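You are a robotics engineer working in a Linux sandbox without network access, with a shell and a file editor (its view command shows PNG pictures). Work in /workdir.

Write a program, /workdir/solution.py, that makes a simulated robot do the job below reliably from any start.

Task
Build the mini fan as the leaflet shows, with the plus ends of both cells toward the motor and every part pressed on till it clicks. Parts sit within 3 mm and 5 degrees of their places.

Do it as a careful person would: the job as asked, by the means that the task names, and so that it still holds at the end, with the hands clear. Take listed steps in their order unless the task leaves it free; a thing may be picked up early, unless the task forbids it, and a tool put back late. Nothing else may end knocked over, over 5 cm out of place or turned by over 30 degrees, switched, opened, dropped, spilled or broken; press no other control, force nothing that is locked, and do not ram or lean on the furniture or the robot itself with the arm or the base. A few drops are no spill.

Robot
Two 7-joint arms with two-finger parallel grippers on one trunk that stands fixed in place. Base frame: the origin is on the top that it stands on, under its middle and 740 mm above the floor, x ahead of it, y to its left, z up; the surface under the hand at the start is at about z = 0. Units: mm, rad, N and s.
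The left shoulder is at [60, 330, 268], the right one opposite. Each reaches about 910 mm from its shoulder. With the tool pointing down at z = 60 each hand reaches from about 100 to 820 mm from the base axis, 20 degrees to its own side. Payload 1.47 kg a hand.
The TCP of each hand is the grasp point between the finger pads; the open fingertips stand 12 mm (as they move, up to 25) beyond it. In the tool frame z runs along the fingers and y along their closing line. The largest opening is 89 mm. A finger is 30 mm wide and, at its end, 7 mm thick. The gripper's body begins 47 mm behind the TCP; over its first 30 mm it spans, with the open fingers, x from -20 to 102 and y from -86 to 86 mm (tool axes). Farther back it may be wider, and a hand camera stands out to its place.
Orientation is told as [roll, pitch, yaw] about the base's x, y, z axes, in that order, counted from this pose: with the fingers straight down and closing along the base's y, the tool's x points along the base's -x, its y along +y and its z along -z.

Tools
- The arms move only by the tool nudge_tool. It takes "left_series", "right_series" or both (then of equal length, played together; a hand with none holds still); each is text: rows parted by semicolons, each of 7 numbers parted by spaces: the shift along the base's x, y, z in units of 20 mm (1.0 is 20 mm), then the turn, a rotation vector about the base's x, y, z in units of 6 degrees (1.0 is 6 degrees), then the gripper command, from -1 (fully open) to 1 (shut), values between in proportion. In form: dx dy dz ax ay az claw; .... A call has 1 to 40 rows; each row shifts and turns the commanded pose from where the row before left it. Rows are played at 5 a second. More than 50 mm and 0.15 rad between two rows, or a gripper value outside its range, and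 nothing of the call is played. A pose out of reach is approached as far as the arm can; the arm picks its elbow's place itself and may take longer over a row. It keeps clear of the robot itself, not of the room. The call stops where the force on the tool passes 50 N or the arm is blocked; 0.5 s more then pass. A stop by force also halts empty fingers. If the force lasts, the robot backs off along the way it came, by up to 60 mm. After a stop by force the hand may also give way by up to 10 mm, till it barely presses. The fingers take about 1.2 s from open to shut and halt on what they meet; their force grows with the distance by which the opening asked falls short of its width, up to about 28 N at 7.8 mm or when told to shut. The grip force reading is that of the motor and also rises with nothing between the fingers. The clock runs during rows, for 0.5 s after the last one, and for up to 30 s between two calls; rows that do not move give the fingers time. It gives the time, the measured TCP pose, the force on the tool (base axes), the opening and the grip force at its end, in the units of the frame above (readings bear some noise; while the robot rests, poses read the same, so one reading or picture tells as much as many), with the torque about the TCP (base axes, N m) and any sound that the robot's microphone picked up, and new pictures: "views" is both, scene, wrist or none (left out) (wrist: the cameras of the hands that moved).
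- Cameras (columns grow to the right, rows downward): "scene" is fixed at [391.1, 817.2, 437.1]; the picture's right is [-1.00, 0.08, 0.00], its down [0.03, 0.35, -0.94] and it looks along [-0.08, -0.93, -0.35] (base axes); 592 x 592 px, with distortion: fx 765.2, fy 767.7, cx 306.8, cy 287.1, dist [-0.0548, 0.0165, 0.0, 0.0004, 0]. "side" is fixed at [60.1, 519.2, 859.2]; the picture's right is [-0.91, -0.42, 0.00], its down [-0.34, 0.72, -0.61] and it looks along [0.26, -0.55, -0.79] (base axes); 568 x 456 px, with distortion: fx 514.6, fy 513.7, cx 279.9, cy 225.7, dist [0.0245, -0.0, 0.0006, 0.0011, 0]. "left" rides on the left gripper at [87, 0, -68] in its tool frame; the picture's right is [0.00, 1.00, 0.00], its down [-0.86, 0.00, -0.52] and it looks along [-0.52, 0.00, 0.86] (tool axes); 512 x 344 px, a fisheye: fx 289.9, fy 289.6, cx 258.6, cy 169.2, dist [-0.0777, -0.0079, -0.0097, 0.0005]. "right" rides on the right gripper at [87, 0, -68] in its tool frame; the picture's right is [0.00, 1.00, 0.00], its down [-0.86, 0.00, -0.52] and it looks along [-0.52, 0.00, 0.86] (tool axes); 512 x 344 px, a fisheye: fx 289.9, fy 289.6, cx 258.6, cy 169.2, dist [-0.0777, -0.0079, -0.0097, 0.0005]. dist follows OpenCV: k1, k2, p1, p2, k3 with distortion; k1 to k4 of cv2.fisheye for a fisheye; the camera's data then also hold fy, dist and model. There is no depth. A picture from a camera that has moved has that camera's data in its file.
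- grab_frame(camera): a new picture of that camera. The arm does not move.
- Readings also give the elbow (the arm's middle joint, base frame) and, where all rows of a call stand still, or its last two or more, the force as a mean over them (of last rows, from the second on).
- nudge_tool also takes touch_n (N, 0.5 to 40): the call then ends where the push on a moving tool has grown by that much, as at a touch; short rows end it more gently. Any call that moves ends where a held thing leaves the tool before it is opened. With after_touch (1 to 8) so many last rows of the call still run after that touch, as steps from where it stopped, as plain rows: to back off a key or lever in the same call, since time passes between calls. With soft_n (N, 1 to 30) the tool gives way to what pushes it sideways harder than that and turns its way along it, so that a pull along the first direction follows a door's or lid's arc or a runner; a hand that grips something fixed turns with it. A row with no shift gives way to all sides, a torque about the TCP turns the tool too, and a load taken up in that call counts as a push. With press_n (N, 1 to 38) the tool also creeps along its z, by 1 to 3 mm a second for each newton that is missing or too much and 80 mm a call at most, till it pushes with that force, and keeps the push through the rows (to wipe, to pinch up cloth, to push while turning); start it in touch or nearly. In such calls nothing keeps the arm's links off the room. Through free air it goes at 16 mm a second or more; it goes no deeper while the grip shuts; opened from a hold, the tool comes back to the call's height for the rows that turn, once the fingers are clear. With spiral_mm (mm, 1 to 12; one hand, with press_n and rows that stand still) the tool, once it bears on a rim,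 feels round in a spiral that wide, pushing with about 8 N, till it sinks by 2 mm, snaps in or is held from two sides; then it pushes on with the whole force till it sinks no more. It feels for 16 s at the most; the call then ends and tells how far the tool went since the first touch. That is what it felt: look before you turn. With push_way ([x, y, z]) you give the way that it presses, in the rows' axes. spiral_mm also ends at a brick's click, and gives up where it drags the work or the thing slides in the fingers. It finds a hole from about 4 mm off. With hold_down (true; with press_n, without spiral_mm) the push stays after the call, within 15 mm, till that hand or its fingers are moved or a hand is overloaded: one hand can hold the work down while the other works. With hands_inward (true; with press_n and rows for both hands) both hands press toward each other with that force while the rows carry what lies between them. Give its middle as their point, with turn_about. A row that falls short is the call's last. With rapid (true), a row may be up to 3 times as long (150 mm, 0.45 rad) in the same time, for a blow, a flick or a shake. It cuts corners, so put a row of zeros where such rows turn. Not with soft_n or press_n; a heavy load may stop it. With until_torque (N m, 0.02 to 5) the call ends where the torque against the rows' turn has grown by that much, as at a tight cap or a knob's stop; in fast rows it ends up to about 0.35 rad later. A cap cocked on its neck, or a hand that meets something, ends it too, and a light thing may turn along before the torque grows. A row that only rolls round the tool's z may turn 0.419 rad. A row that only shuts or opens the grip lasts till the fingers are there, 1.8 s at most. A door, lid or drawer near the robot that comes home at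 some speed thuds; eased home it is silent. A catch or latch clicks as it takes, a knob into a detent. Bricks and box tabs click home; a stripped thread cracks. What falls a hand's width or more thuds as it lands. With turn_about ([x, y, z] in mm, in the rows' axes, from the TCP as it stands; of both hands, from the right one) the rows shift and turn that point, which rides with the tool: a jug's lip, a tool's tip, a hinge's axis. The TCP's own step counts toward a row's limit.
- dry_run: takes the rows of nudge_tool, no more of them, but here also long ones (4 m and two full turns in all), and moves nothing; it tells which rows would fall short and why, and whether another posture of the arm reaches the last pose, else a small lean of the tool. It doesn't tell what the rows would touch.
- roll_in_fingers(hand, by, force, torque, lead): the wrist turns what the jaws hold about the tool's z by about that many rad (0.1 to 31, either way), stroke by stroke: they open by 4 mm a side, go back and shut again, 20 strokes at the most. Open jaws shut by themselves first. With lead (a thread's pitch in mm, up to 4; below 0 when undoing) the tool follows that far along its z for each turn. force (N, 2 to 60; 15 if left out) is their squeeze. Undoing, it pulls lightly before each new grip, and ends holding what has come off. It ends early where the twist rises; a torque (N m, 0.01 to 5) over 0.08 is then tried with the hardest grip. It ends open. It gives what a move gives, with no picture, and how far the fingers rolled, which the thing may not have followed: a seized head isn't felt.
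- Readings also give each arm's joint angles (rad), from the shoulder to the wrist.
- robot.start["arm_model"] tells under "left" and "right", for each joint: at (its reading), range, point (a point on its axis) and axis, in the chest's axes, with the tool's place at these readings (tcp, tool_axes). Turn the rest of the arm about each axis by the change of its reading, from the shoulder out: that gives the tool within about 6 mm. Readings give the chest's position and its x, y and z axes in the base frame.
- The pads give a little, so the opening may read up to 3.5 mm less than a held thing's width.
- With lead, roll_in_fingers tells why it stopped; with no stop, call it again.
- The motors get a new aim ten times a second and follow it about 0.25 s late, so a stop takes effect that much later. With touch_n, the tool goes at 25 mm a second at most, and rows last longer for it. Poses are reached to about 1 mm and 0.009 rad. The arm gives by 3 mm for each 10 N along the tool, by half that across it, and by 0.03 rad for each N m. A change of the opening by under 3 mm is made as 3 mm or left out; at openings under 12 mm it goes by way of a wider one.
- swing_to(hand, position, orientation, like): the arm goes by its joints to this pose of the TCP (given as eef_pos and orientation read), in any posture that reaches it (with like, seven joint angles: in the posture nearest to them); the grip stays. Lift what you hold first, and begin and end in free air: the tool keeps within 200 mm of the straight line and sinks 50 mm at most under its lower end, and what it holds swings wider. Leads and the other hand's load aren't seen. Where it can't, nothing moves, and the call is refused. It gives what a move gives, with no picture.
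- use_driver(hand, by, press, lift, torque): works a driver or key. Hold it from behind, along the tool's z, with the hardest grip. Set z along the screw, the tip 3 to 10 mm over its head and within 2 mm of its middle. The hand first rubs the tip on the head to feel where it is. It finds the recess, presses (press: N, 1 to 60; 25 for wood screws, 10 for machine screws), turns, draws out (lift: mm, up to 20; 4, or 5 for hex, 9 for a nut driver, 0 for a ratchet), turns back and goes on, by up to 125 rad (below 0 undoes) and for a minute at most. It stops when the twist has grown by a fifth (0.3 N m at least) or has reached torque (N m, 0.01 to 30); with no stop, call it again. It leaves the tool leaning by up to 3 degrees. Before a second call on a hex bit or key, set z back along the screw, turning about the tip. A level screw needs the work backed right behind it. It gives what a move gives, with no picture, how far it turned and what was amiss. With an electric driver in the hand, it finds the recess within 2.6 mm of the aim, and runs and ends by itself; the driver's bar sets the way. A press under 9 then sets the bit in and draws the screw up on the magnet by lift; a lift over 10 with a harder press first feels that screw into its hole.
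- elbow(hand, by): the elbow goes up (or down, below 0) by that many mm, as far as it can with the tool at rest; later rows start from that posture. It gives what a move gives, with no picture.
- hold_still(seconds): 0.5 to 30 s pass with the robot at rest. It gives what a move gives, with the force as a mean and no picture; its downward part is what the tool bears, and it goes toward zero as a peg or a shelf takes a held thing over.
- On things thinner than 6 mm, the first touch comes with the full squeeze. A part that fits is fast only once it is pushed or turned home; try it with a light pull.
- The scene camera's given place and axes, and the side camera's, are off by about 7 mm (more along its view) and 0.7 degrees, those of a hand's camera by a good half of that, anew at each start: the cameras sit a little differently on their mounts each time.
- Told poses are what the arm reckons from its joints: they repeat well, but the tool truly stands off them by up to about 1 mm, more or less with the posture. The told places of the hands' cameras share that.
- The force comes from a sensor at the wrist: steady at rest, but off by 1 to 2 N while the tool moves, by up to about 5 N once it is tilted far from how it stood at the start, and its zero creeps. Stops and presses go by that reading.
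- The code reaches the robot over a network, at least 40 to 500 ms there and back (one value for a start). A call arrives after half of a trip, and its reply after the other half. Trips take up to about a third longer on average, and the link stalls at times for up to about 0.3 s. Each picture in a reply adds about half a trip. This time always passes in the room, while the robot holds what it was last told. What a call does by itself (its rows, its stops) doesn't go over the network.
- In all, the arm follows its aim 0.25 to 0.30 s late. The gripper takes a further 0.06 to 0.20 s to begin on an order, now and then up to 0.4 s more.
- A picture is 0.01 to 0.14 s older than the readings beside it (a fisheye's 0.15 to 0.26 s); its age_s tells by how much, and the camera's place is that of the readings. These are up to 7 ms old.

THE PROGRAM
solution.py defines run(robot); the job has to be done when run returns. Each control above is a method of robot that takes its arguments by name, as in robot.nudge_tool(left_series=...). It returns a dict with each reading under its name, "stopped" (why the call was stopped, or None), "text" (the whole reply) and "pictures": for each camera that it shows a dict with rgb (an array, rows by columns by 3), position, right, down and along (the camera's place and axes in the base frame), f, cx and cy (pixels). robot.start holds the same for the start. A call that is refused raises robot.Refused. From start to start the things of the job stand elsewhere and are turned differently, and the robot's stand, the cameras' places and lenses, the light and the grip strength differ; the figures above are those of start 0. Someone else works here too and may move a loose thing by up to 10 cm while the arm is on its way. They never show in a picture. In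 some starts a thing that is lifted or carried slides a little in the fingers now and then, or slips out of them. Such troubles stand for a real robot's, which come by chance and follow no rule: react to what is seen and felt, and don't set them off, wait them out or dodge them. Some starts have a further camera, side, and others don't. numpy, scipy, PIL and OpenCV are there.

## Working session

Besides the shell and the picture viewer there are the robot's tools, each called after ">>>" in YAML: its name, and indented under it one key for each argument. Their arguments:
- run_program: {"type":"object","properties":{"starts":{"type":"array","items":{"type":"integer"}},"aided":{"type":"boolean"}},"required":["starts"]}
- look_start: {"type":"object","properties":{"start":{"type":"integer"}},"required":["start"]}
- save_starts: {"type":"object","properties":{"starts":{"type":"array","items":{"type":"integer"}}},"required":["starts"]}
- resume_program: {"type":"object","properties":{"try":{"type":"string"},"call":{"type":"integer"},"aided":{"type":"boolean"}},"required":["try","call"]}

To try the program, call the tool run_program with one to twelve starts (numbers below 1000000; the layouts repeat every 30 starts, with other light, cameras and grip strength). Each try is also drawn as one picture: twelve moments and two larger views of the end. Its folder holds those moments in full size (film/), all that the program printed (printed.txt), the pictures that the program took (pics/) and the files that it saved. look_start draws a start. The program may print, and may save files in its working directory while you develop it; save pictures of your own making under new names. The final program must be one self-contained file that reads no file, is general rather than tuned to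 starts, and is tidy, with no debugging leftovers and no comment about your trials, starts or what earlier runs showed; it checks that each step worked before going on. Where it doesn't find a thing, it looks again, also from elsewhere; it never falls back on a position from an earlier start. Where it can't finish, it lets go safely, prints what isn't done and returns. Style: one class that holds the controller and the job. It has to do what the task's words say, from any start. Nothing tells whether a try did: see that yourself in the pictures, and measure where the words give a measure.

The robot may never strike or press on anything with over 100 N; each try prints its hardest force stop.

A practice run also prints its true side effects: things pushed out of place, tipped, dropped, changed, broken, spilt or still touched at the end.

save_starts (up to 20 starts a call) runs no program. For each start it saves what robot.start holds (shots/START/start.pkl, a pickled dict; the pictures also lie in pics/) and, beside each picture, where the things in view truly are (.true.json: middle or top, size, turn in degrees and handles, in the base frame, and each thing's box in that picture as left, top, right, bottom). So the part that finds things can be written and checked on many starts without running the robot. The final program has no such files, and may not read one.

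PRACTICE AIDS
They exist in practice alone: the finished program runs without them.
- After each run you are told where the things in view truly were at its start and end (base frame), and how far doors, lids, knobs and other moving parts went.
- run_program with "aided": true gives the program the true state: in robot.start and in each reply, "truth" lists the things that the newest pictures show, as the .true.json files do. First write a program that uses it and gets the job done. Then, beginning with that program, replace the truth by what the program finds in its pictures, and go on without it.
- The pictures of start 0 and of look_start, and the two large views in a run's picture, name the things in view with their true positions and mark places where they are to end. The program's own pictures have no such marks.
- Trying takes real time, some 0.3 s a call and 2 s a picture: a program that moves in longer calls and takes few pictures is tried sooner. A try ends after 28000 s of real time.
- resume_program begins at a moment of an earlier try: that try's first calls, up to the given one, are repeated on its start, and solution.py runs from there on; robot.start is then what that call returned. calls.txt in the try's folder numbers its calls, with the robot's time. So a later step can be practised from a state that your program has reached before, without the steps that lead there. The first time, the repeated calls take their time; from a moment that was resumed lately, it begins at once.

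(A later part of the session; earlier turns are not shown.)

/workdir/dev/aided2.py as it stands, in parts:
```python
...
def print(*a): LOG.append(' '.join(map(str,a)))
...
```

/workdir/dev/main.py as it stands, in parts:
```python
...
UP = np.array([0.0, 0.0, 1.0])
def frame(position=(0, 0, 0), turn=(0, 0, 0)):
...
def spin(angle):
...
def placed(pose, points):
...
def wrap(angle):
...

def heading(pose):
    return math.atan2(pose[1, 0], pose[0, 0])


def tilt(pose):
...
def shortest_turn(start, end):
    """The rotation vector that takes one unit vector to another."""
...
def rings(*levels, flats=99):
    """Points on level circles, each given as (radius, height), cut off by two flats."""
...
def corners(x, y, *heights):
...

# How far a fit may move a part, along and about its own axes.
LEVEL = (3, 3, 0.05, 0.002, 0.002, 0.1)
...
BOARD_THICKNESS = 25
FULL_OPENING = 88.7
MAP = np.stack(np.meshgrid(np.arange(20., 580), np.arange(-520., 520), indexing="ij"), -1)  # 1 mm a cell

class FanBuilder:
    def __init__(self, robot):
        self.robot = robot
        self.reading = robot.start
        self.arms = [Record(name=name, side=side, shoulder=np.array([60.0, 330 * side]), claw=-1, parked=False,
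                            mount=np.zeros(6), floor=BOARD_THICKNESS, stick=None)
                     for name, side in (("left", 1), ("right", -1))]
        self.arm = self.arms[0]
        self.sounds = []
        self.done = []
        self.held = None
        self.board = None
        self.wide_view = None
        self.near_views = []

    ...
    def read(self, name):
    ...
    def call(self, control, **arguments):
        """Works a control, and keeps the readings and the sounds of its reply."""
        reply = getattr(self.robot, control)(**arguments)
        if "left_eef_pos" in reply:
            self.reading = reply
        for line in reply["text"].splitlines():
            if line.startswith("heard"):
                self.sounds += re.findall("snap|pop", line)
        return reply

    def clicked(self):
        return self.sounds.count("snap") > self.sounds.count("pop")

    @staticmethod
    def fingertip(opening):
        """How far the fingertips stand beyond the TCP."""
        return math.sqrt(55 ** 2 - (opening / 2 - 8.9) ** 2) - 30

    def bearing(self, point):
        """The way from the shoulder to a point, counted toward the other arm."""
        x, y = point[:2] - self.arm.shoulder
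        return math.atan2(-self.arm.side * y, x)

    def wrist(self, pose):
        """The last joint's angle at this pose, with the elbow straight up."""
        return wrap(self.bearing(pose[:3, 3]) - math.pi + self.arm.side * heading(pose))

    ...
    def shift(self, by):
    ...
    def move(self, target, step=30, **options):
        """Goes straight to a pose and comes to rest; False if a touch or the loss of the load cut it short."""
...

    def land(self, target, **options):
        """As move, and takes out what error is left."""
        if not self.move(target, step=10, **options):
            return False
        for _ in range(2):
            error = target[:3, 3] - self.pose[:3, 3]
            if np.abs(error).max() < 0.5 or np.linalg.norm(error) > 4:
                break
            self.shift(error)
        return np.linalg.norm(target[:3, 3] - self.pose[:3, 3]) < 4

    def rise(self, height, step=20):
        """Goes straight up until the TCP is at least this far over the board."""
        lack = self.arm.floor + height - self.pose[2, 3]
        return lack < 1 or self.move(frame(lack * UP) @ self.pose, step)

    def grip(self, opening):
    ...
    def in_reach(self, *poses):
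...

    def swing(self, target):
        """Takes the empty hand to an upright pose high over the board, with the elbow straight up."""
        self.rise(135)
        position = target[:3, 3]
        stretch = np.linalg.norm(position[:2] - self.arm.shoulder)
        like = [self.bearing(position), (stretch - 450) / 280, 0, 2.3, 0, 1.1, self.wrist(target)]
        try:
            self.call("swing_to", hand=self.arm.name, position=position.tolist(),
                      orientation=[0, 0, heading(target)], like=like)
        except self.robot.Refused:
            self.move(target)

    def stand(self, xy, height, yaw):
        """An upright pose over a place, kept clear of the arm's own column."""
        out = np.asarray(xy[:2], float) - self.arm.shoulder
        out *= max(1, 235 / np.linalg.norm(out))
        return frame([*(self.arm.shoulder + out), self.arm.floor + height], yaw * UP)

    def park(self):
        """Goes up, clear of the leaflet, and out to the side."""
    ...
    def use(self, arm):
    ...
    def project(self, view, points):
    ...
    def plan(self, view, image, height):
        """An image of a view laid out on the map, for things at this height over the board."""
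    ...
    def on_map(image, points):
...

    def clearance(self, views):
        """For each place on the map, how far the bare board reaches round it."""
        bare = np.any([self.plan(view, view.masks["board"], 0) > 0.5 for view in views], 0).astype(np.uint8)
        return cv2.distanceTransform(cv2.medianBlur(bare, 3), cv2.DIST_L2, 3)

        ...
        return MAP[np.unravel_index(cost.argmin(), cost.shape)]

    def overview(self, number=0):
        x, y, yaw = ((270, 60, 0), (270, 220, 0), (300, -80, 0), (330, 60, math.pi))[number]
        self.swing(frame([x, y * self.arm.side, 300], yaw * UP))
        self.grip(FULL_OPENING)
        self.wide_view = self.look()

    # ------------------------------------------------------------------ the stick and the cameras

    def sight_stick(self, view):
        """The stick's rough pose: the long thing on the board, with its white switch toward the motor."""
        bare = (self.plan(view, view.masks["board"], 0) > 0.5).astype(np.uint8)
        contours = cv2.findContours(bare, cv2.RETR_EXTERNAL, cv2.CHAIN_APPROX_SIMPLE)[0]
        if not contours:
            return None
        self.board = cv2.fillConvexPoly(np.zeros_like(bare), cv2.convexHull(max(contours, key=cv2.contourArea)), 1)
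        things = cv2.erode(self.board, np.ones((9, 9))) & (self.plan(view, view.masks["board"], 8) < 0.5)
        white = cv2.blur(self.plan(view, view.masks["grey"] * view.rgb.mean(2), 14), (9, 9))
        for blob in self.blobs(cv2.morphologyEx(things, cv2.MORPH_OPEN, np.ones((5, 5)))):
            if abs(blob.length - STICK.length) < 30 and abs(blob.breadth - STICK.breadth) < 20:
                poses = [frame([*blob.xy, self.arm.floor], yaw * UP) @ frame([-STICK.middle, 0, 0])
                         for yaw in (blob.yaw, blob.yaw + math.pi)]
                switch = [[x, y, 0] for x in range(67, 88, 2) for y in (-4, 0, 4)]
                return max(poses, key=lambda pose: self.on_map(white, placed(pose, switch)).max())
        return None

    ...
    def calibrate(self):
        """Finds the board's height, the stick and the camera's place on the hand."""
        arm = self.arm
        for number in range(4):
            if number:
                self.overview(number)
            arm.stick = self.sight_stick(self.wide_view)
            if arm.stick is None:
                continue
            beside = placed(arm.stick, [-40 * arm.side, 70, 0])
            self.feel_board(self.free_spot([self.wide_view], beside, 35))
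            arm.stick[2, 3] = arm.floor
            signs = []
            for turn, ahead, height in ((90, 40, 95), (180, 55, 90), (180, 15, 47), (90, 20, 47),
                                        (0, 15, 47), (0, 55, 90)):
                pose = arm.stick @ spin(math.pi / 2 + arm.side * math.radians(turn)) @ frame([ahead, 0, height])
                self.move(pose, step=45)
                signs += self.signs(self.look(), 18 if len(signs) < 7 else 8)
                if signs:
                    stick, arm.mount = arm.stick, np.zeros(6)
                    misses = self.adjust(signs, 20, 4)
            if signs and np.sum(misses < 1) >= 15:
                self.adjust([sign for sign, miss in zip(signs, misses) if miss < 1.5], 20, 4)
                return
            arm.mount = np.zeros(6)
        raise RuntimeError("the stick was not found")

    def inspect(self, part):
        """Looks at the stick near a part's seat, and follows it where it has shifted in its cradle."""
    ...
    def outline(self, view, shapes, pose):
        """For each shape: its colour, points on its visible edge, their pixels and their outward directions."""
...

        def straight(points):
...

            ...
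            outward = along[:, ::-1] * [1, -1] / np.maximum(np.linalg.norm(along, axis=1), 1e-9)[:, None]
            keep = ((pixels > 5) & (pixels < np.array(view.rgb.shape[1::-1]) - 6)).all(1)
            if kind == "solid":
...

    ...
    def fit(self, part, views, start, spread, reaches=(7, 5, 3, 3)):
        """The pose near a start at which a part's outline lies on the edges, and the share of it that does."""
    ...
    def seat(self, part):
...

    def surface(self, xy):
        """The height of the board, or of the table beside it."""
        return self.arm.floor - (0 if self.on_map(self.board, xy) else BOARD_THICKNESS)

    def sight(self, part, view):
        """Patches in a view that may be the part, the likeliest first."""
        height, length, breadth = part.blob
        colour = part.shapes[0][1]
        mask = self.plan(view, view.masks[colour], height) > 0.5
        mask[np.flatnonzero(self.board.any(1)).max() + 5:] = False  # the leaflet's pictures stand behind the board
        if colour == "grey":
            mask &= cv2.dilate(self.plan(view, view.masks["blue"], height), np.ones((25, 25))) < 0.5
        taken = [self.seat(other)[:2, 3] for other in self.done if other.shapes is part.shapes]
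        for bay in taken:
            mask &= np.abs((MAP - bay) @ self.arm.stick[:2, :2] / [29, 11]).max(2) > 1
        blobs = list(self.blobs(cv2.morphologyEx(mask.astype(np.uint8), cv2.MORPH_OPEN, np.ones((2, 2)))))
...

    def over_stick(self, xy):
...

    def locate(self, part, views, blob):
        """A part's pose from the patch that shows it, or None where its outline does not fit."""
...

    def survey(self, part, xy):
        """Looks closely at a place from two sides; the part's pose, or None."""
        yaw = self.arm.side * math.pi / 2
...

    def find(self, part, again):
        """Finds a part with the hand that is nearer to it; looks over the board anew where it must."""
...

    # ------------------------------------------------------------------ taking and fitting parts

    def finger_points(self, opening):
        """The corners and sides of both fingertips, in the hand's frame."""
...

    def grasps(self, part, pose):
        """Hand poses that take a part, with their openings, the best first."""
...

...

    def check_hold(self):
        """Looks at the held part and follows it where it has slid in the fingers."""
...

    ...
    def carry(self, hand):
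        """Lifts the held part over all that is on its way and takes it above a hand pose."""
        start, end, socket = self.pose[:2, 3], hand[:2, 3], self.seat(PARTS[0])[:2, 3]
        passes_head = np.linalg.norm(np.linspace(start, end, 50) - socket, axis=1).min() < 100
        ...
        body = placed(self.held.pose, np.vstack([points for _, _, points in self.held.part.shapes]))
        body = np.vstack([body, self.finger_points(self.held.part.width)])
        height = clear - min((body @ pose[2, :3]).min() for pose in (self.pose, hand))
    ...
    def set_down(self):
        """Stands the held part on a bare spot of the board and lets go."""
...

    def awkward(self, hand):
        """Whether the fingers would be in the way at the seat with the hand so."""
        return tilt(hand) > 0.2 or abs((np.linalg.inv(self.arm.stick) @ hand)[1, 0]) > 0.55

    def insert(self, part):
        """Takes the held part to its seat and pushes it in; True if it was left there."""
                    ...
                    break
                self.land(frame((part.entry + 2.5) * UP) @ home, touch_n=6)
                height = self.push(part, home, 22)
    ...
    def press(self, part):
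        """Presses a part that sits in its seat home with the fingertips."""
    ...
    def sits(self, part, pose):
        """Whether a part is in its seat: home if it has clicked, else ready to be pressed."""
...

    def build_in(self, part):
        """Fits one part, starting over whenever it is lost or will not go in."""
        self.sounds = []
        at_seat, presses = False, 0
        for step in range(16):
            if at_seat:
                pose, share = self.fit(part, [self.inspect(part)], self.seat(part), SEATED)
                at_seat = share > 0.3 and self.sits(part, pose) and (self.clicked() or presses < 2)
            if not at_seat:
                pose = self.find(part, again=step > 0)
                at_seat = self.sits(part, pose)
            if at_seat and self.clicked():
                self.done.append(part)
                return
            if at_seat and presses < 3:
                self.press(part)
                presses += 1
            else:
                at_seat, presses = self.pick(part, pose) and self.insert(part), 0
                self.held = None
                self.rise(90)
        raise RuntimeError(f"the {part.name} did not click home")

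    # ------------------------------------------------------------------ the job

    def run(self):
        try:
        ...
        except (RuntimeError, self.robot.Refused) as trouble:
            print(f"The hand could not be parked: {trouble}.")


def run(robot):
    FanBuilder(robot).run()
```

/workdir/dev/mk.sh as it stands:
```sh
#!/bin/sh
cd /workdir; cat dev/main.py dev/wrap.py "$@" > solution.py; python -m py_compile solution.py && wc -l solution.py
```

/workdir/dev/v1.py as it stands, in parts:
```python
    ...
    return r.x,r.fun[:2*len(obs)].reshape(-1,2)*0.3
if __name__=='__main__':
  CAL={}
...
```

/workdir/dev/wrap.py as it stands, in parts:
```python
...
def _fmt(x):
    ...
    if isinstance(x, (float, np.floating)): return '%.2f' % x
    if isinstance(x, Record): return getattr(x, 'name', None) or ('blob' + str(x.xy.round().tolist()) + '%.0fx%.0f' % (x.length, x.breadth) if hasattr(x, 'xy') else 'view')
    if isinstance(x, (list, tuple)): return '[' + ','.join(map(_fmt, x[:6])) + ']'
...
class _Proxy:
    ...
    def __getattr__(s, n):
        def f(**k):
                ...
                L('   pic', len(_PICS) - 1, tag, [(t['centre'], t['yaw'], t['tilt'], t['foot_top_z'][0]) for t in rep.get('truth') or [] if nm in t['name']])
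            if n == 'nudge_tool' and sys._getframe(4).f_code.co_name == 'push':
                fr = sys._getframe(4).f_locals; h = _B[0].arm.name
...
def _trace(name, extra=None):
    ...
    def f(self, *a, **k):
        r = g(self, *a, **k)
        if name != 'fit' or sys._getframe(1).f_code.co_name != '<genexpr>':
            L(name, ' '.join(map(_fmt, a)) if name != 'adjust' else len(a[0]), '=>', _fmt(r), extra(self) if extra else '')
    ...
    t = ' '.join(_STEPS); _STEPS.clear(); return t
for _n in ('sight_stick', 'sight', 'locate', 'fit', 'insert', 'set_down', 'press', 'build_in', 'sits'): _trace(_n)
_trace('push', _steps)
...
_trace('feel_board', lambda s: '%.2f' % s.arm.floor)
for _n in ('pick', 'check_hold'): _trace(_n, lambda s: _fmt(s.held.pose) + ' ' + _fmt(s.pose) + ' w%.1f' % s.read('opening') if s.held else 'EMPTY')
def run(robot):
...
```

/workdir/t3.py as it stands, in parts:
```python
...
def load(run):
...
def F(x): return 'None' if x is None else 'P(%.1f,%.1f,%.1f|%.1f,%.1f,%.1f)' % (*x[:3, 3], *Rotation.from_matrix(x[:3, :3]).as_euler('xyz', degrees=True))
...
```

View /workdir/m1.png

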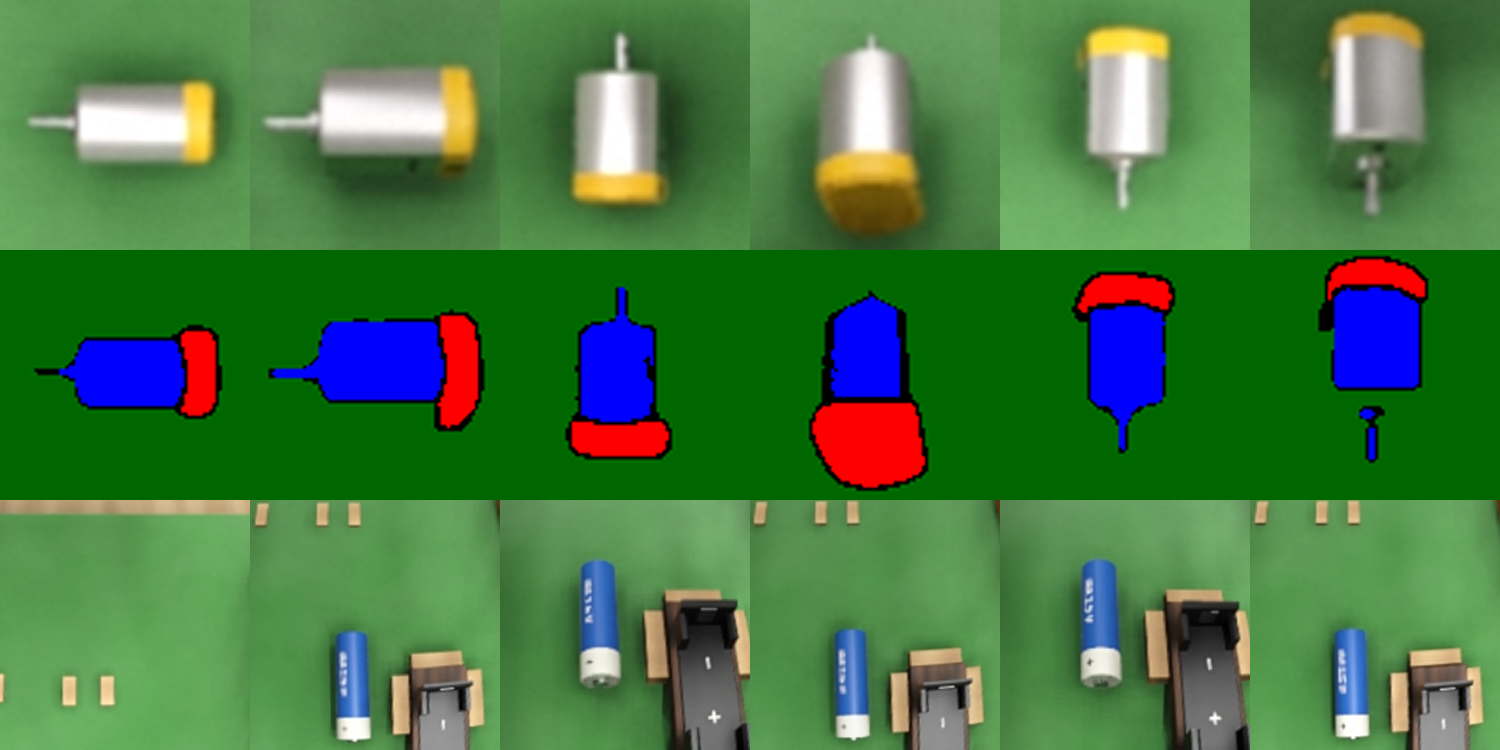

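```bash
cd /workdir; python - <<'E'
import re
s=open('dev/main.py').read()
def rep(a,b,n=1):
    global s
    assert s.count(a)==n,(s.count(a),a)
    s=s.replace(a,b)
def between(a,b,new):
    global s
    i=s.index(a); j=s.index(b,i); s=s[:i]+new+s[j:]

rep('''def heading(pose):
    return math.atan2(pose[1, 0], pose[0, 0])
''','''def heading(pose):
    """How far a pose is turned about the vertical, whatever its lean."""
    return math.atan2(pose[1, 0] - pose[0, 1], pose[0, 0] + pose[1, 1])
''')
between('# How far a fit may move','SIGNS = ','''def grid(xs, ys, z):
    return np.array([[x, y, z] for x in xs for y in ys], float)


def kind_of_part(name, width, turns=(0, 180), **traits):
    usual = dict(grips=[(turn, width) for turn in turns], asides=[0], rests=[0], free=None, lid=None, falls=[])
    return Record(name=name, width=width, **{**usual, **traits})


def add_fall(part, x, z, origin, second=0, **traits):
    """Notes a way in which a part may lie after a fall, with its x, its z and its origin so.

    It is described like a part of its own.  The hand that takes it over does so at x = second.
    """
    upright = np.eye(4)
    upright[:3] = np.c_[x, np.cross(z, x), z, origin]
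    shapes = [(kind, colour, placed(upright, points)) for kind, colour, points in part.shapes]
    usual = dict(vars(part), shapes=shapes, asides=[0], rests=[0], lid=None, falls=[])
    part.falls.append(Record(upright=upright, second=second, **{**usual, **traits}))


# How far a fit may move a part, along and about its own axes.
LEVEL = (3, 3, 0.05, 0.002, 0.002, 0.1)
LOOSE = (10, 10, 10, 0.4, 0.4, 0.4)
SEATED = (1, 1, 2, 0.05, 0.1, 0.1)
HELD_BY_FLATS = (3, 0.5, 3, 0.004, 0.15, 0.004)
HELD_BY_RIM = (3, 2, 3, 0.04, 0.15, 0.15)

# The parts, in the leaflet's order.
#   shapes: convex pieces of one colour: a solid's outline, a rib or a seam within it, a flat face or hole
#   blob: height, length and breadth of the first shape seen from above
#   lid: points on the closed top of a part whose outline is the same when it is upside down
#   rests: heights of the origin when the part lies level;  free: the axis that it is round about
#   grips: turns of the hand (degrees) with the width between the fingers;  asides: how far off the middle
#   tips, slack: the fingertips' height over the origin, and the part's play, when it is held
#   seat: its place on the stick;  entry: how far above that it first touches
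#   guided: below this height it keeps its way by itself;  gentle: the most that it is pushed with till then
#   top, thumb: the height and the opening at which the fingertips press it home
ROUND = dict(turns=range(0, 360, 15), slack=HELD_BY_RIM)
CELL = dict(shapes=[("solid", "blue", rings((7, -25), (7, 14))[:, ::-1]),
                    ("solid", "grey", rings((7, 14), (7, 23.8))[:, ::-1]),
                    ("seam", "blue", rings((7, 14))[np.arange(7, -8, -1), ::-1])],
            blob=(7, 42, 15), rests=[7], free=0, width=14, tips=-3.5, slack=HELD_BY_FLATS,
            grips=[(0, 14), (180, 14), (90, 50), (270, 50)], asides=range(-12, 13, 2),
            entry=14, guided=7.5, gentle=3.5, top=7, thumb=0)
PARTS = MOTOR, DISH, PROPELLER, CAGE, _, _, COVER = [
    kind_of_part("motor", seat=(115.5, -8, 3),
                 shapes=[("face", "grey", rings((10, 24), flats=7.2)),
                         ("solid", "warm", rings((9.9, 0), (9.9, 3), flats=7.7))],
                 blob=(24, 20, 15), width=15, tips=17, slack=HELD_BY_FLATS,
                 entry=13, guided=5, gentle=11, top=24.6, thumb=8),
    kind_of_part("dish", seat=(115.5, -8, 16),
                 shapes=[("solid", "pink", rings((29, 0), (29, 7.4), (25.7, 11.6))),
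                         ("hole", "pink", corners(9.8, 7.75, 2.8)),
                         ("rib", "pink", corners(1.25, 4.5, 0, 2.8) + [0, 17, 0]),
                         ("rib", "pink", corners(1.25, 4.5, 0, 2.8) - [0, 17, 0])],
                 blob=(6, 60, 58), width=58, tips=2.5, **ROUND,
                 entry=12, guided=5, gentle=7, top=11.6, thumb=48),
    kind_of_part("propeller", seat=(115.5, -8, 30),
                 shapes=[("solid", "teal", rings((22.9, 0.8), (22.9, 7)))], lid=grid(range(-2, 3), range(-2, 3), 10),
                 blob=(12, 47, 45), rests=[0, 10], free=2, width=46, tips=1.8, **ROUND,
                 entry=7, guided=3.3, gentle=7, top=11, thumb=0),
    kind_of_part("cage", seat=(115.5, -8, 24),
                 shapes=[("solid", "warm", rings((29.7, 0), (29.7, 6), (29.6, 16), (20.6, 21.8)))],
                 blob=(10, 64, 60), free=2, width=59, tips=2.5, **ROUND,
                 entry=5, guided=2.8, gentle=7, top=22, thumb=0),
    kind_of_part("first cell", seat=(28, 0, 19.3), **CELL),
    kind_of_part("second cell", seat=(-28, 0, 19.3), **CELL),
    kind_of_part("cover", seat=(0, 0, 9.9),
                 shapes=[("solid", "warm", corners(59.3, 13.05, 0, 18.8))],
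                 lid=grid(range(-56, 57, 4), (-10, 0, 10), 18.8),
                 blob=(10, 122, 31), width=26, tips=6.2, slack=HELD_BY_FLATS, asides=range(-45, 46, 15),
                 entry=16, guided=3.3, gentle=6, top=19.6, thumb=0),
]
add_fall(MOTOR, (0, 1, 0), (1, 0, 0), (4, 0, 9), width=18, grips=[(0, 18)], tips=3,
         shapes=[("face", "grey", corners(9.5, 7.2, 16.5) + [18.5, 0, 0]),
                 ("solid", "warm", rings((9, 4), (9, 9), flats=8)[:, ::-1] + [0, 0, 9])])
for round_part in DISH, PROPELLER, CAGE:
    add_fall(round_part, (0, -1, 0), (0, 0, -1), (0, 0, round_part.top))
add_fall(COVER, (1, 0, 0), (0, 0, -1), (0, 0, 18.8), second=-42)
add_fall(COVER, (-1, 0, 0), (0, 1, 0), (0, -9.4, 13.05), second=-42, width=19, grips=[(0, 19), (180, 19)])
''')
rep('''        self.board = None
''','''        self.attempt = 0
        self.board = np.zeros(MAP.shape[:2], np.uint8)
        self.bumps = np.zeros(MAP.shape[:2])
''')
between('    def swing(self','    def stand(','''    def swing(self, target):
        """Takes the hand to a pose high over the board, with the elbow up."""
        self.rise(135)
        position, orientation = target[:3, 3], Rotation.from_matrix(target[:3, :3]).as_euler("xyz")
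        stretch = np.linalg.norm(position[:2] - self.arm.shoulder)
        like = [self.bearing(position), (stretch - 450) / 280, 0, 2.3, 0, 1.1, self.wrist(target)]
        try:
            self.call("swing_to", hand=self.arm.name, position=position.tolist(), orientation=orientation.tolist(),
                      like=like)
        except self.robot.Refused:
            self.move(target)

''')
rep('''    @staticmethod
    def sample(image, pixels):''','''    @staticmethod
    def in_view(view, pixels):
        return ((pixels > 5) & (pixels < np.array(view.rgb.shape[1::-1]) - 6)).all(1)

    @staticmethod
    def sample(image, pixels):''')
rep("keep = ((pixels > 5) & (pixels < np.array(view.rgb.shape[1::-1]) - 6)).all(1)","keep = self.in_view(view, pixels)")
between('    def clearance(self','    # ------------------------------------------------------------------ the stick','''    def bare(self, views):
        """The places on the map where some view shows the bare board."""
        seen = np.any([self.plan(view, view.masks["board"], 0) > 0.5 for view in views], 0)
        return cv2.medianBlur(seen.astype(np.uint8), 3)

    def free_spot(self, views, near, radius):
        room = cv2.distanceTransform(self.bare(views), cv2.DIST_L2, 3)
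        cost = np.linalg.norm(MAP - near[:2], axis=2) + 50 * np.maximum(radius - room, 0)
        cost += 5 * np.maximum(np.abs(np.linalg.norm(MAP - self.arm.shoulder, axis=2) - 420) - 170, 0)
        return MAP[np.unravel_index(cost.argmin(), cost.shape)]

    def overview(self, number=0):
        x, y, yaw = OVERVIEWS[number]
        self.swing(frame([x, y * self.arm.side, 300], yaw * UP))
        self.grip(FULL_OPENING)
        self.wide_view = self.look()

''')
rep('''MAP = np.stack''','''OVERVIEWS = [(270, 60, 0), (270, 220, 0), (300, -80, 0), (420, 60, 0), (330, 60, math.pi)]  # x, y to the side, turn
MAP = np.stack''')
between('        bare = (self.plan(view, view.masks["board"], 0) > 0.5).astype(np.uint8)\n        contours','        white =','''        contours = cv2.findContours(self.bare([view]), cv2.RETR_EXTERNAL, cv2.CHAIN_APPROX_SIMPLE)[0]
        if not contours:
            return None
        hull = cv2.convexHull(max(contours, key=cv2.contourArea))
        board = cv2.fillConvexPoly(np.zeros_like(self.board), hull, 1)
        cv2.fillConvexPoly(self.board, cv2.convexHull(cv2.findNonZero(self.board | board)), 1)
        things = cv2.erode(board, np.ones((9, 9))) & (self.plan(view, view.masks["board"], 8) < 0.5)
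''')
rep("for number in range(4):\n            if number:","for number in range(len(OVERVIEWS)):\n            if number:")
between('    def surface(self','        if colour == "grey":','''    def surface(self, xy):
        """The height of the board, or of the table beside it."""
        return self.arm.floor - BOARD_THICKNESS * (self.on_map(self.board, xy) == 0)

    def far_edge(self):
        return MAP[self.board > 0][:, 0].max()

    def sight(self, part, view):
        """Patches in a view that may be the part, the likeliest first."""
        height, length, breadth = part.blob
        height += self.surface(MAP) - self.arm.floor
        colour = part.shapes[0][1]
        mask = self.plan(view, view.masks[colour], height) > 0.5
        mask &= MAP[..., 0] < self.far_edge() + 45  # the leaflet's pictures stand behind the board
''')
between('    def locate(self','    def survey(self','''    def match(self, part, views, blob):
        """The pose at which a part fits the patch that shows it best, and the share of its outline that fits."""
        floor, ahead = self.surface(blob.xy), heading(self.arm.stick)
        middle = part.shapes[0][2].mean(0) * [1, 1, 0]
        if part.free == 2:
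            starts = [spin(ahead)] + [spin(ahead + k * math.pi / 2) @ frame(turn=[0.45, 0, 0]) for k in range(4)]
        else:
            turns = range(0, 360 if abs(middle[0]) > 1 else 180, 180 if blob.length > 2 * blob.breadth else 30)
            starts = [spin(blob.yaw + math.radians(turn)) @ frame(-middle) for turn in turns]
        base = frame([*blob.xy, floor + part.rests[-1]])
        pose, share = max((self.fit(part, views, base @ start, LOOSE, (20, 14, 10, 7, 5, 3, 3)) for start in starts),
                          key=lambda result: result[1])
        if part.free == 2:
            pose = frame(pose[:3, 3], shortest_turn(UP, pose[:3, 2])) @ spin(ahead)
        elif part.free == 0:
            pose = frame(pose[:3, 3], heading(pose) * UP) @ frame(turn=[0, -math.asin(pose[2, 0]), 0])
        elif abs(middle[0]) < 1 and math.cos(heading(pose) - ahead) < 0:
            pose = pose @ spin(math.pi)
        for rest in part.rests:
            if tilt(pose) < 0.25 and abs(pose[2, 3] - floor - rest) < 4.5:
                level = self.fit(part, views, frame([*pose[:2, 3], floor + rest], heading(pose) * UP), LEVEL)
                if level[1] > share - 0.15:
                    return level
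        return pose, share

    def hollow(self, part, view, pose):
        """Whether a view shows the shade of a part's inside where its closed top should be."""
        pixels = self.project(view, placed(pose, part.lid))
        light = self.sample(view.rgb.max(2), pixels[None])[0, self.in_view(view, pixels)]
        return len(light) > 0 and light.min() < 0.65 * light.max()

    def locate(self, part, views, blob):
        """The way a part lies (itself, or one of its falls) and its pose; None where no outline fits."""
        found = []
        for lie in [part] + part.falls * (self.attempt > 0):
            pose, share = self.match(lie, views, blob)
            if share < (0.35 if self.over_stick(blob.xy) else 0.5):
                continue
            if self.attempt > 0 and lie.lid is not None and self.hollow(lie, views[0], pose):
                continue
            found.append((share + 0.1 * (lie is part) + (lie.lid is not None) - 0.3 * tilt(pose), lie, pose))
        return max(found, key=lambda result: result[0])[1:] if found else None

''')
rep('''"""Looks closely at a place from two sides; the part's pose, or None."""''','''"""Locates a part from two close views of a place."""''')
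between('    def find(self','    # ------------------------------------------------------------------ taking','''    def find(self, part):
        """Finds a part with the hand that is nearer to it; looks over the board anew where it must."""
        for number in [None] * (self.attempt == 0) + [0, *range(len(OVERVIEWS))]:
            if number is not None:
                self.overview(number)
            for blob in self.sight(part, self.wide_view)[:1 if number is None else 3]:
                arm = min(self.arms, key=lambda arm: np.linalg.norm(blob.xy - arm.shoulder) - 80 * (arm is self.arm))
                if arm is not self.arm:
                    self.use(arm)
                    self.swing(self.stand(arm.stick[:2, 3], 135, arm.side * math.pi / 2))
                    self.inspect(part)
                found = self.survey(part, blob.xy)
                if found:
                    return found
        raise RuntimeError(f"the {part.name} was not found")

''')
between('    def grasps(self','    def check_hold(self','''    def obstacles(self, xy):
        """A map of how badly things are in the fingertips' way round a place."""
        bare = self.bare(self.near_views)
        if self.on_map(self.board, xy):
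            return self.bumps + cv2.morphologyEx(self.board & (1 - bare), cv2.MORPH_OPEN, np.ones((10, 10)))
        leaflet = np.maximum(MAP[..., 0] - xy[0] - 7, 0) * (xy[0] > self.far_edge() - 5)
        return self.bumps + 2 * cv2.dilate(bare, np.ones((3, 3))) + 0.1 * leaflet

    def grasps(self, part, pose):
        """Ways to take a part, the best first."""
        obstacles, nominal = self.obstacles(pose[:2, 3]), self.arm.side * math.pi / 2
        out = np.r_[pose[:2, 3] - self.arm.shoulder, 0]
        outward = np.cross(UP, out) / np.linalg.norm(out)
        least = max(185 - np.linalg.norm(out), 0) / 230  # near its own column the arm needs a lean
        options = []
        for (turn, width), aside, gap, extra in product(part.grips, part.asides, (20, 9, 5), (0, 0.08, 0.17)):
            opening, usual = min(width + gap, FULL_OPENING), width == part.width
            pinch = pose @ spin(math.radians(turn)) @ frame([aside, 0, part.tips + 3])
            axis = np.eye(3)[0 if part.free == 0 and usual else 1]  # a lean about this keeps the pads on the part
            gain = pinch[:3, :3] @ axis @ outward
            hand = pinch @ frame(turn=axis * math.copysign(least + extra, gain))
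            hand = hand @ frame((self.fingertip(width) - 3) * UP)
            low = placed(hand, self.finger_points(width + 4))[:, 2].min() - self.surface(pose[:2, 3])
            hand = frame(max(1 - low, 0) * UP) @ hand
            tips = placed(hand, self.finger_points(opening))
            cost = 10 * self.on_map(obstacles, tips).mean() + 4 / gap + 2 * max(1 - low, 0)
            cost += 0.6 * (aside != 0) + 0.02 * abs(aside) + 0.6 * (not usual)
            cost += 30 * extra + 20 * (least + extra) * (1 - abs(gain)) + 20 * abs(pinch[2, 1])
            cost += 0.5 * abs(wrap(heading(hand) - nominal)) + 20 * max(abs(self.wrist(hand)) - 2.7, 0)
            cost += 2 * abs(math.sin(math.radians(turn))) * (part.free is None)
            options.append(Record(cost=cost, hand=hand, opening=opening, width=width, tips=tips,
                                  plain=usual and aside == 0))
        return sorted(options, key=lambda option: option.cost)

    def holding(self):
        """Whether the part is still between the fingers."""
        if self.held and self.read("opening") < self.held.grasp.width - 5:
            self.held = None
        return self.held is not None

    def let_go(self, back=25):
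        self.held = None
        self.grip(min(self.read("opening") + 14, FULL_OPENING))
        self.move(self.pose @ frame(back * UP), step=12)

    def shun(self, grasp):
        """Marks the places of the fingertips of a grasp that failed."""
        self.bumps += 0.3 * np.any([np.abs(MAP - tip[:2]).max(2) < 3 for tip in grasp.tips], 0)

    def pick(self, part, pose):
        """Takes hold of a part and notes how it lies in the hand; False if that failed."""
        for grasp in self.grasps(part, pose)[:80]:
            above = grasp.hand @ frame(45 * UP)
            if self.in_reach(above, grasp.hand):
                break
        else:
            raise RuntimeError(f"the {part.name} is out of reach")
        self.arm.claw = 1 - 2 * grasp.opening / FULL_OPENING
        self.move(above)
        self.land(grasp.hand, touch_n=5)
        if np.linalg.norm(self.pose[:3, 3] - grasp.hand[:3, 3]) > 3.5:
            self.shun(grasp)
            return False
        spread = LEVEL if tilt(pose) < 0.01 else HELD_BY_RIM
        seen, share = self.fit(part, [self.look()], pose, spread)
        if share < 0.35 or np.linalg.norm(seen[:3, 3] - pose[:3, 3]) > 3:
            self.shun(grasp)
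            return False
        self.grip(0)
        view = self.look()
        if abs(self.read("opening") - grasp.width) > 4:
            self.shun(grasp)
            self.let_go()
            return False
        if part.slack is HELD_BY_FLATS and grasp.width == part.width:
            across = view.hand[:3, 1] * np.sign(view.hand[:3, 1] @ seen[:3, 1])
            seen[:3, :3] = Rotation.from_rotvec(shortest_turn(seen[:3, 1], across)).as_matrix() @ seen[:3, :3]
            spread = np.minimum(spread, (3, 3, 3, 0.004, 0.15, 0.004))
        pose, inward = self.fit(part, [view], seen, spread)[0], np.linalg.inv(view.hand)
        look = self.fit(part, [view], pose, part.slack)[0]
        self.held = Record(part=part, grasp=grasp, pose=inward @ pose, look=inward @ look)
        return True

''')
rep("self.seat(PARTS[0])[:2, 3]","self.seat(MOTOR)[:2, 3]")
rep("self.finger_points(self.held.part.width)","self.finger_points(self.held.grasp.width)")
rep('''    def awkward(self, hand):
        """Whether the fingers would be in the way at the seat with the hand so."""
        return tilt(hand) > 0.2 or abs((np.linalg.inv(self.arm.stick) @ hand)[1, 0]) > 0.55
''','''    def turn_over(self, part):
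        """Holds a fallen part out to the other hand, which takes it the right way up and stands it down."""
        held, giver = self.held, self.arm
        taker = next(arm for arm in self.arms if arm is not giver)
        second = frame([held.part.second, 0, part.tips - 3 + self.fingertip(part.width)])
        relative = held.pose @ spin(-heading(held.pose)) @ held.part.upright @ second
        meeting = frame([330, 0, giver.floor + 190], [taker.side * -math.pi / 2, 0, 0]) @ spin(math.pi * (taker.side > 0))
        if not (self.rise(170) and self.holding()):
            return
        self.swing(meeting @ np.linalg.inv(relative))
        if self.holding():
            hand = taker.stick @ np.linalg.inv(giver.stick) @ self.pose @ relative
            self.arm, self.held, taker.parked = taker, None, False
            self.grip(min(part.width + 30, FULL_OPENING))
            self.swing(hand @ frame(60 * UP))
            if self.land(hand, touch_n=5):
                self.grip(0)
            if -4 < self.read("opening") - part.width < 7:
                self.arm, held = giver, Record(part=part, grasp=Record(width=part.width), pose=np.linalg.inv(second))
            self.let_go(60)
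            self.park()
            self.arm, self.held = taker if self.arm is giver else giver, held
        self.swing(self.stand(meeting[:2, 3], 170, self.arm.side * math.pi / 2))
        if self.holding():
            self.set_down()

    def awkward(self, hand):
        """Whether the fingers would be in the way at the seat with the hand so."""
        return not self.held.grasp.plain or tilt(hand) > 0.2 or abs((np.linalg.inv(self.arm.stick) @ hand)[1, 0]) > 0.55
''')
between('    def build_in(self','    # ------------------------------------------------------------------ the job','''    def build_in(self, part):
        """Fits one part, starting over whenever it is lost or will not go in."""
        self.sounds, self.bumps[:] = [], 0
        at_seat, presses = False, 0
        for self.attempt in range(16):
            if at_seat:
                pose, share = self.fit(part, [self.inspect(part)], self.seat(part), SEATED)
                at_seat = share > 0.3 and self.sits(part, pose) and (self.clicked() or presses < 2)
            if not at_seat:
                lie, pose = self.find(part)
                at_seat = lie is part and self.sits(part, pose)
            if at_seat and self.clicked():
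                self.done.append(part)
                return
            if at_seat and presses < 3:
                self.press(part)
                presses += 1
                continue
            at_seat, presses = False, 0
            if self.pick(lie, pose):
                at_seat = self.insert(part) if lie is part else self.turn_over(part)
            self.held = None
            self.rise(90)
        raise RuntimeError(f"the {part.name} did not click home")

''')
open('dev/main.py','w').write(s)
E
python -c "
import sys; sys.path.insert(0,'dev'); import main
print([(p.name,len(p.falls)) for p in main.PARTS])"; cat t4.py | head -40
```

```text
[('motor', 1), ('dish', 1), ('propeller', 1), ('cage', 1), ('first cell', 0), ('second cell', 0), ('cover', 2)]
from t3 import *
ims=[]
for run in sys.argv[1:]:
    D,b,V=load(run)
    for i,d in enumerate(D):
        k=int(d['tag'][0]); 
        if k>6 or d['tag'][2:] not in('survey','inspect','check_hold','pick'): continue
        p=PARTS[k]; v=V(i); 
        if b.board is None: b.sight_stick(V(0)); v=V(i)
        T=[t for t in d['truth'] if p.name.split()[-1] in t['name']]
        if not T: continue
        t=min(T,key=lambda t:np.linalg.norm(np.array(t['centre'])[:2]-(b.seat(p) if 'insp' in d['tag'] else b.pose)[:2,3]))
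        tt=(t['centre'],t['yaw'],t['tilt'],t['foot_top_z'][0])
        if d['tag'][2:]=='survey' and D[i-1]['tag']==d['tag']:
            vs=[V(i-1),V(i)]; bl=[x for x in b.sight(p,vs[0]) if np.linalg.norm(x.xy-b.pose[:2,3])<40]
            r=b.locate(p,vs,bl[0]) if bl else None; print(run,i,d['tag'],F(r),tt)
        if d['tag'][2:]=='inspect' and np.linalg.norm(np.array(t['centre'])[:2]-b.seat(p)[:2,3])<10:
            r,s=b.fit(p,[v],b.seat(p),SEATED); print(run,i,d['tag'],F(r),'%.2f'%s,tt); ims.append(overlay(b,v,p,r,sc=2))
        if d['tag'][2:]=='check_hold':
            z=t['centre'][2] if p.free==0 else t['foot_top_z'][0]
            r,s=b.fit(p,[v],P(*t["centre"][:2],z,0,0,-90),p.slack,(24,16,10,7,5,3,3)); print(run,i,d['tag'],F(r),'%.2f'%s,tt); ims.append(overlay(b,v,p,r,sc=2))
sheet(ims[:30],5)
```

```bash
cd /workdir; python - <<'E'
s=open('dev/main.py').read()
def rep(a,b,n=1):
    global s
    assert s.count(a)==n,(s.count(a),a)
    s=s.replace(a,b)
def between(a,b,new):
    global s
    i=s.index(a); j=s.index(b,i); s=s[:i]+new+s[j:]
between('    def land(self','    def rise(','''    def land(self, target):
        """Eases the hand to a pose and takes out what error is left; False if a touch stopped it well short."""
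        unhindered = self.move(target, step=10, touch_n=6)
        for _ in range(2 * unhindered):
            error = target[:3, 3] - self.pose[:3, 3]
            if np.abs(error).max() < 0.5 or np.linalg.norm(error) > 4:
                break
            self.shift(error)
        return np.linalg.norm(target[:3, 3] - self.pose[:3, 3]) < 3.5

''')
rep('''        self.land(grasp.hand, touch_n=5)
        if np.linalg.norm(self.pose[:3, 3] - grasp.hand[:3, 3]) > 3.5:
''','''        if not self.land(grasp.hand):
''')
rep("self.land(hand, touch_n=5)","self.land(hand)")
rep(" @ home, touch_n=6)"," @ home)",2)
rep("share + 0.1 * (lie is part) + (lie.lid is not None) - 0.3 * tilt(pose)","share + 0.15 * (lie is part) - 0.3 * tilt(pose)")
rep('''                self.set_down()
            self.park()
''','''                self.set_down()
            for self.arm in sorted(self.arms, key=lambda arm: arm is not self.arm):
                self.park()
''')
rep("The hand could not be parked","The hands could not be parked")
open('dev/main.py','w').write(s)
s=open('dev/wrap.py').read()
rep("return getattr(x, 'name', None) or","return (getattr(x, 'name', '') + ('~%d' % x.width) * hasattr(x, 'upright')) or")
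rep("'sits'): _trace","'sits', 'match', 'hollow', 'turn_over', 'land'): _trace")
rep("if name != 'fit' or sys._getframe(1).f_code.co_name != '<genexpr>':","if (name != 'fit' or sys._getframe(1).f_code.co_name not in ('<genexpr>', 'match')) and (name != 'land' or not r):")
rep("+ ' w%.1f' % s.read('opening') if s.held","+ ' w%.1f %s' % (s.read('opening'), s.held.grasp.plain) if s.held")
rep("def run(robot):\n","""_push = FanBuilder.push; _N = {}
def _limited(self, part, *a):
    _N[part.name] = _N.get(part.name, 0) + 1
    if _N[part.name] > 18 or self.attempt > 7: raise RuntimeError('practice limit')
    return _push(self, part, *a)
FanBuilder.push = _limited
def run(robot):
""")
rep("sys._getframe(4).f_code.co_name == 'push'","sys._getframe(4).f_code.co_name == 'push'")
open('dev/wrap.py','w').write(s)
E
cat > t5.py <<'E'
from t3 import *
import main
def pairs(run):
    D,b,V=load(run)
    for i,d in enumerate(D):
        if d['tag']=='0_overview' and i<14: b.sight_stick(V(i))
    for i,d in enumerate(D):
        if d['tag'][2:] in('survey','TEST') and D[i-1]['tag']==d['tag'] and d['state'][d['hand']+'_eef_pos'][2]<d['floor']+90 and D[i-1]['state'][d['hand']+'_eef_pos'][2]>d['floor']+100:
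            p=PARTS[int(d['tag'][0])]; vs=[V(i-1),V(i)]
            bl=[x for x in b.sight(p,vs[0]) if np.linalg.norm(x.xy-b.pose[:2,3])<60]
            T=[t for t in d['truth'] if p.name.split()[-1] in t['name']]
            t=min(T,key=lambda t:np.linalg.norm(np.array(t['centre'])[:2]-b.pose[:2,3])) if T else None
            if bl: yield i,b,p,vs,bl[0],t
            else: print(run,i,'no blob',t)
if __name__=='__main__':
  for run in sys.argv[1:]:
    n={}
    for i,b,p,vs,bl,t in pairs(run):
        n[p.name]=n.get(p.name,0)+1
        if n[p.name]>4: continue
        b.attempt=1; t0=time.time(); b.near_views=vs
        R=[b.match(l,vs,bl) for l in [p]+p.falls]
        ratio=''
        if p.lid is not None:
            px=b.project(vs[0],placed(R[0][0],p.lid)); li=b.sample(vs[0].rgb.max(2),px[None])[0,b.in_view(vs[0],px)]; ratio='lid%.2f'%(li.min()/li.max())
        b.match=lambda l,*a:R[[x is l for x in [p]+p.falls].index(True)]
        r=b.locate(p,vs,bl); del b.match
        g=b.grasps(*r)[0] if r else None
        print(run[-7:],i,p.name[:4],t and (t['tilt']),' '.join('%.2f/%.0f'%(s,math.degrees(tilt(q))) for q,s in R),ratio,'->',r and ([x is r[0] for x in [p]+p.falls].index(True)),g and 'c%.1f o%.0f w%d %s'%(g.cost,g.opening-g.width,g.width,'' if g.plain else 'ASIDE'),F(r[1]) if r and (r[0] is not p) else '')
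E
(python t5.py 021_start0 022_start12 022_start16 022_start17 > /tmp/a.txt 2>&1 & python t5.py 022_start11 022_start14 022_start21 > /tmp/b.txt 2>&1; wait); cat /tmp/a.txt /tmp/b.txt
```

```text
_start0 8 moto 0 0.64/0 0.48/6  -> 0 c0.2 o20 w15  
_start0 13 moto 90 0.56/26 0.87/16  -> 1 c11.3 o20 w18  P(204.3,-7.6,27.3|-14.3,7.8,-3.3)
_start0 15 moto 90 0.58/11 0.65/0  -> 0 c2.2 o20 w15  
_start0 17 moto 90 0.44/8 0.75/0  -> 1 c1.0 o20 w18  P(206.1,-5.0,25.3|-0.0,0.0,-0.0)
start12 15 moto 0 0.64/0 0.47/5  -> 0 c0.2 o20 w15  
start12 21 dish 0 0.92/0 0.75/2  -> 0 c0.2 o20 w58  
start12 26 dish 0 0.90/0 0.74/0  -> 0 c1.5 o20 w58  
start12 32 prop 0 1.00/0 1.00/1 lid0.93 -> 0 c0.2 o20 w46  
start12 37 prop 180 0.96/0 0.92/0 lid0.33 -> 1 c0.2 o20 w46  P(361.4,-114.7,25.1|-0.0,-0.0,-90.5)
start12 50 prop 180 0.97/0 0.92/0 lid0.42 -> 1 c0.2 o20 w46  P(426.7,-66.7,25.1|-0.0,-0.0,-90.5)
start12 63 prop 180 0.94/0 0.96/0 lid0.34 -> 1 c0.2 o20 w46  P(317.0,-112.9,25.1|-0.0,0.0,-90.5)
start16 15 moto 0 0.64/0 0.48/13  -> 0 c0.2 o20 w15  
start16 21 dish 0 0.91/0 0.73/2  -> 0 c0.2 o20 w58  
start16 26 dish 0 0.91/0 0.74/2  -> 0 c0.2 o20 w58  
start16 30 dish 0 0.90/0 0.76/2  -> 0 c0.2 o20 w58  
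start16 36 prop 0 0.99/0 0.99/2 lid0.95 -> 0 c0.2 o20 w46  
start16 41 prop 0 0.85/0 0.85/2 lid0.91 -> 0 c0.2 o20 w46  
start16 47 cage 0 0.96/0 0.94/1  -> 0 c0.2 o20 w59  
start16 52 cage 25 0.75/23 0.78/23  -> 0 c0.8 o20 w59  
start16 60 firs 3 0.93/0  -> 0 c0.2 o20 w14  
start16 65 firs 3 0.93/0  -> 0 c0.2 o20 w14  
start16 74 seco 39 0.91/0  -> 0 c0.2 o20 w14  
start16 79 seco 56 0.75/0  -> 0 c0.2 o20 w14  
start16 86 cove 0 1.00/0 1.00/0 0.57/17 lid0.95 -> 0 c0.2 o20 w26  
start16 91 cove 180 0.99/0 0.99/0 0.88/20 lid0.55 -> 1 c0.3 o20 w26  P(417.9,113.7,25.8|0.0,-0.0,-98.1)
start16 104 cove 180 0.99/0 0.99/0 0.54/23 lid0.59 -> 1 c0.2 o20 w26  P(394.7,248.7,25.8|0.0,0.0,-89.9)
start16 117 cove 180 0.96/0 0.96/0 0.57/17 lid0.49 -> 1 c0.2 o20 w26  P(290.1,183.5,25.8|0.0,0.0,-90.4)
start17 15 moto 0 0.58/0 0.49/7  -> 0 c0.2 o20 w15  
start17 21 dish 0 0.91/0 0.69/2  -> 0 c0.2 o20 w58  
start17 26 dish 0 0.91/0 0.74/2  -> 0 c0.2 o20 w58  
start17 32 prop 0 0.97/0 0.97/1 lid0.93 -> 0 c0.2 o20 w46  
start17 37 prop 0 0.80/0 0.81/5 lid0.91 -> 0 c0.2 o20 w46  
start17 43 cage 0 0.94/0 0.96/1  -> 0 c0.2 o20 w59  
start17 48 cage 0 0.95/0 0.94/1  -> 0 c0.2 o20 w59  
start17 56 firs 3 0.90/0  -> 0 c0.2 o20 w14  
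start17 61 firs 3 0.95/0  -> 0 c0.2 o20 w14  
start17 70 seco 86 0.90/0  -> 0 c1.6 o20 w50 ASIDE 
start17 73 seco 86 0.90/0  -> 0 c1.6 o20 w50 ASIDE 
start17 76 seco 86 0.89/0  -> 0 c1.6 o20 w50 ASIDE 
start17 79 seco 86 0.92/0  -> 0 c1.6 o20 w50 ASIDE 
start11 15 moto 0 0.58/0 0.39/0  -> 0 c0.2 o20 w15  
start11 23 dish 0 0.89/0 0.75/1  -> 0 c0.2 o20 w58  
start11 28 dish 0 0.91/0 0.75/2  -> 0 c0.2 o20 w58  
start11 34 prop 0 0.97/0 0.97/3 lid0.95 -> 0 c0.2 o20 w46  
start11 39 prop 0 1.00/0 1.00/0 lid0.95 -> 0 c0.2 o20 w46  
start11 43 prop 0 0.99/0 1.00/0 lid0.97 -> 0 c0.2 o20 w46  
start11 49 cage 0 0.96/0 0.95/1  -> 0 c0.2 o20 w59  
start11 54 cage 0 0.95/0 0.94/1  -> 0 c0.2 o20 w59  
start11 62 firs 3 0.88/0  -> 0 c0.2 o20 w14  
start11 67 firs 3 0.92/0  -> 0 c0.2 o20 w14  
start11 75 seco 53 0.81/0  -> 0 c0.8 o20 w14 ASIDE 
start11 81 cove 0 1.00/0 1.00/0 0.57/18 lid0.98 -> 0 c0.2 o20 w26  
start11 86 cove 0 1.00/0 1.00/0 0.56/19 lid0.90 -> 0 c0.2 o20 w26  
start14 15 moto 0 0.59/0 0.49/7  -> 0 c0.2 o20 w15  
start14 21 dish 0 0.91/0 0.71/3  -> 0 c0.2 o20 w58  
start14 26 dish 0 0.90/0 0.75/2  -> 0 c0.2 o20 w58  
start14 32 prop 0 1.00/0 1.00/2 lid0.94 -> 0 c0.2 o20 w46  
start14 37 prop 17 1.00/16 1.00/18 lid0.79 -> 0 c0.9 o20 w46  
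start14 43 cage 0 0.96/0 0.95/0  -> 0 c0.2 o20 w59  
start14 48 cage 0 0.94/0 0.95/1  -> 0 c0.2 o20 w59  
start14 56 firs 3 0.96/0  -> 0 c0.2 o20 w14  
start14 61 firs 3 0.95/0  -> 0 c0.2 o20 w14  
start14 69 seco 57 0.83/0  -> 0 c0.2 o20 w14  
start14 74 seco 65 0.88/0  -> 0 c0.2 o20 w14  
start14 80 cove 0 1.00/0 1.00/0 0.42/2 lid0.96 -> 0 c0.2 o20 w26  
start14 85 cove 0 1.00/0 1.00/0 0.55/2 lid1.00 -> 0 c0.2 o20 w26  
start21 15 moto 0 0.64/0 0.48/8  -> 0 c0.2 o20 w15  
start21 20 moto 0 0.62/0 0.48/9  -> 0 c0.2 o20 w15  
start21 26 dish 0 0.92/0 0.74/2  -> 0 c0.2 o20 w58  
start21 31 dish 0 0.92/0 0.72/3  -> 0 c0.2 o20 w58  
start21 34 dish 0 0.91/0 0.74/2  -> 0 c0.2 o20 w58  
start21 40 prop 0 1.00/0 1.00/1 lid0.94 -> 0 c0.2 o20 w46  
start21 45 prop 13 1.00/12 0.99/12 lid0.91 -> 0 c0.6 o20 w46  
start21 51 cage 0 0.95/0 0.96/0  -> 0 c0.2 o20 w59  
start21 56 cage 0 0.95/0 0.95/1  -> 0 c0.2 o20 w59  
start21 64 firs 3 0.92/0  -> 0 c0.2 o20 w14  
start21 69 firs 3 0.94/0  -> 0 c0.7 o20 w14  
start21 77 seco 14 0.89/0  -> 0 c0.2 o20 w14  
start21 89 seco 12 0.68/21  -> 0 c0.6 o20 w14  
start21 95 cove 0 1.00/0 1.00/0 0.78/24 lid0.99 -> 0 c0.2 o20 w26  
start21 100 cove 0 1.00/0 1.00/0 0.73/19 lid0.99 -> 0 c0.2 o20 w26  
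```

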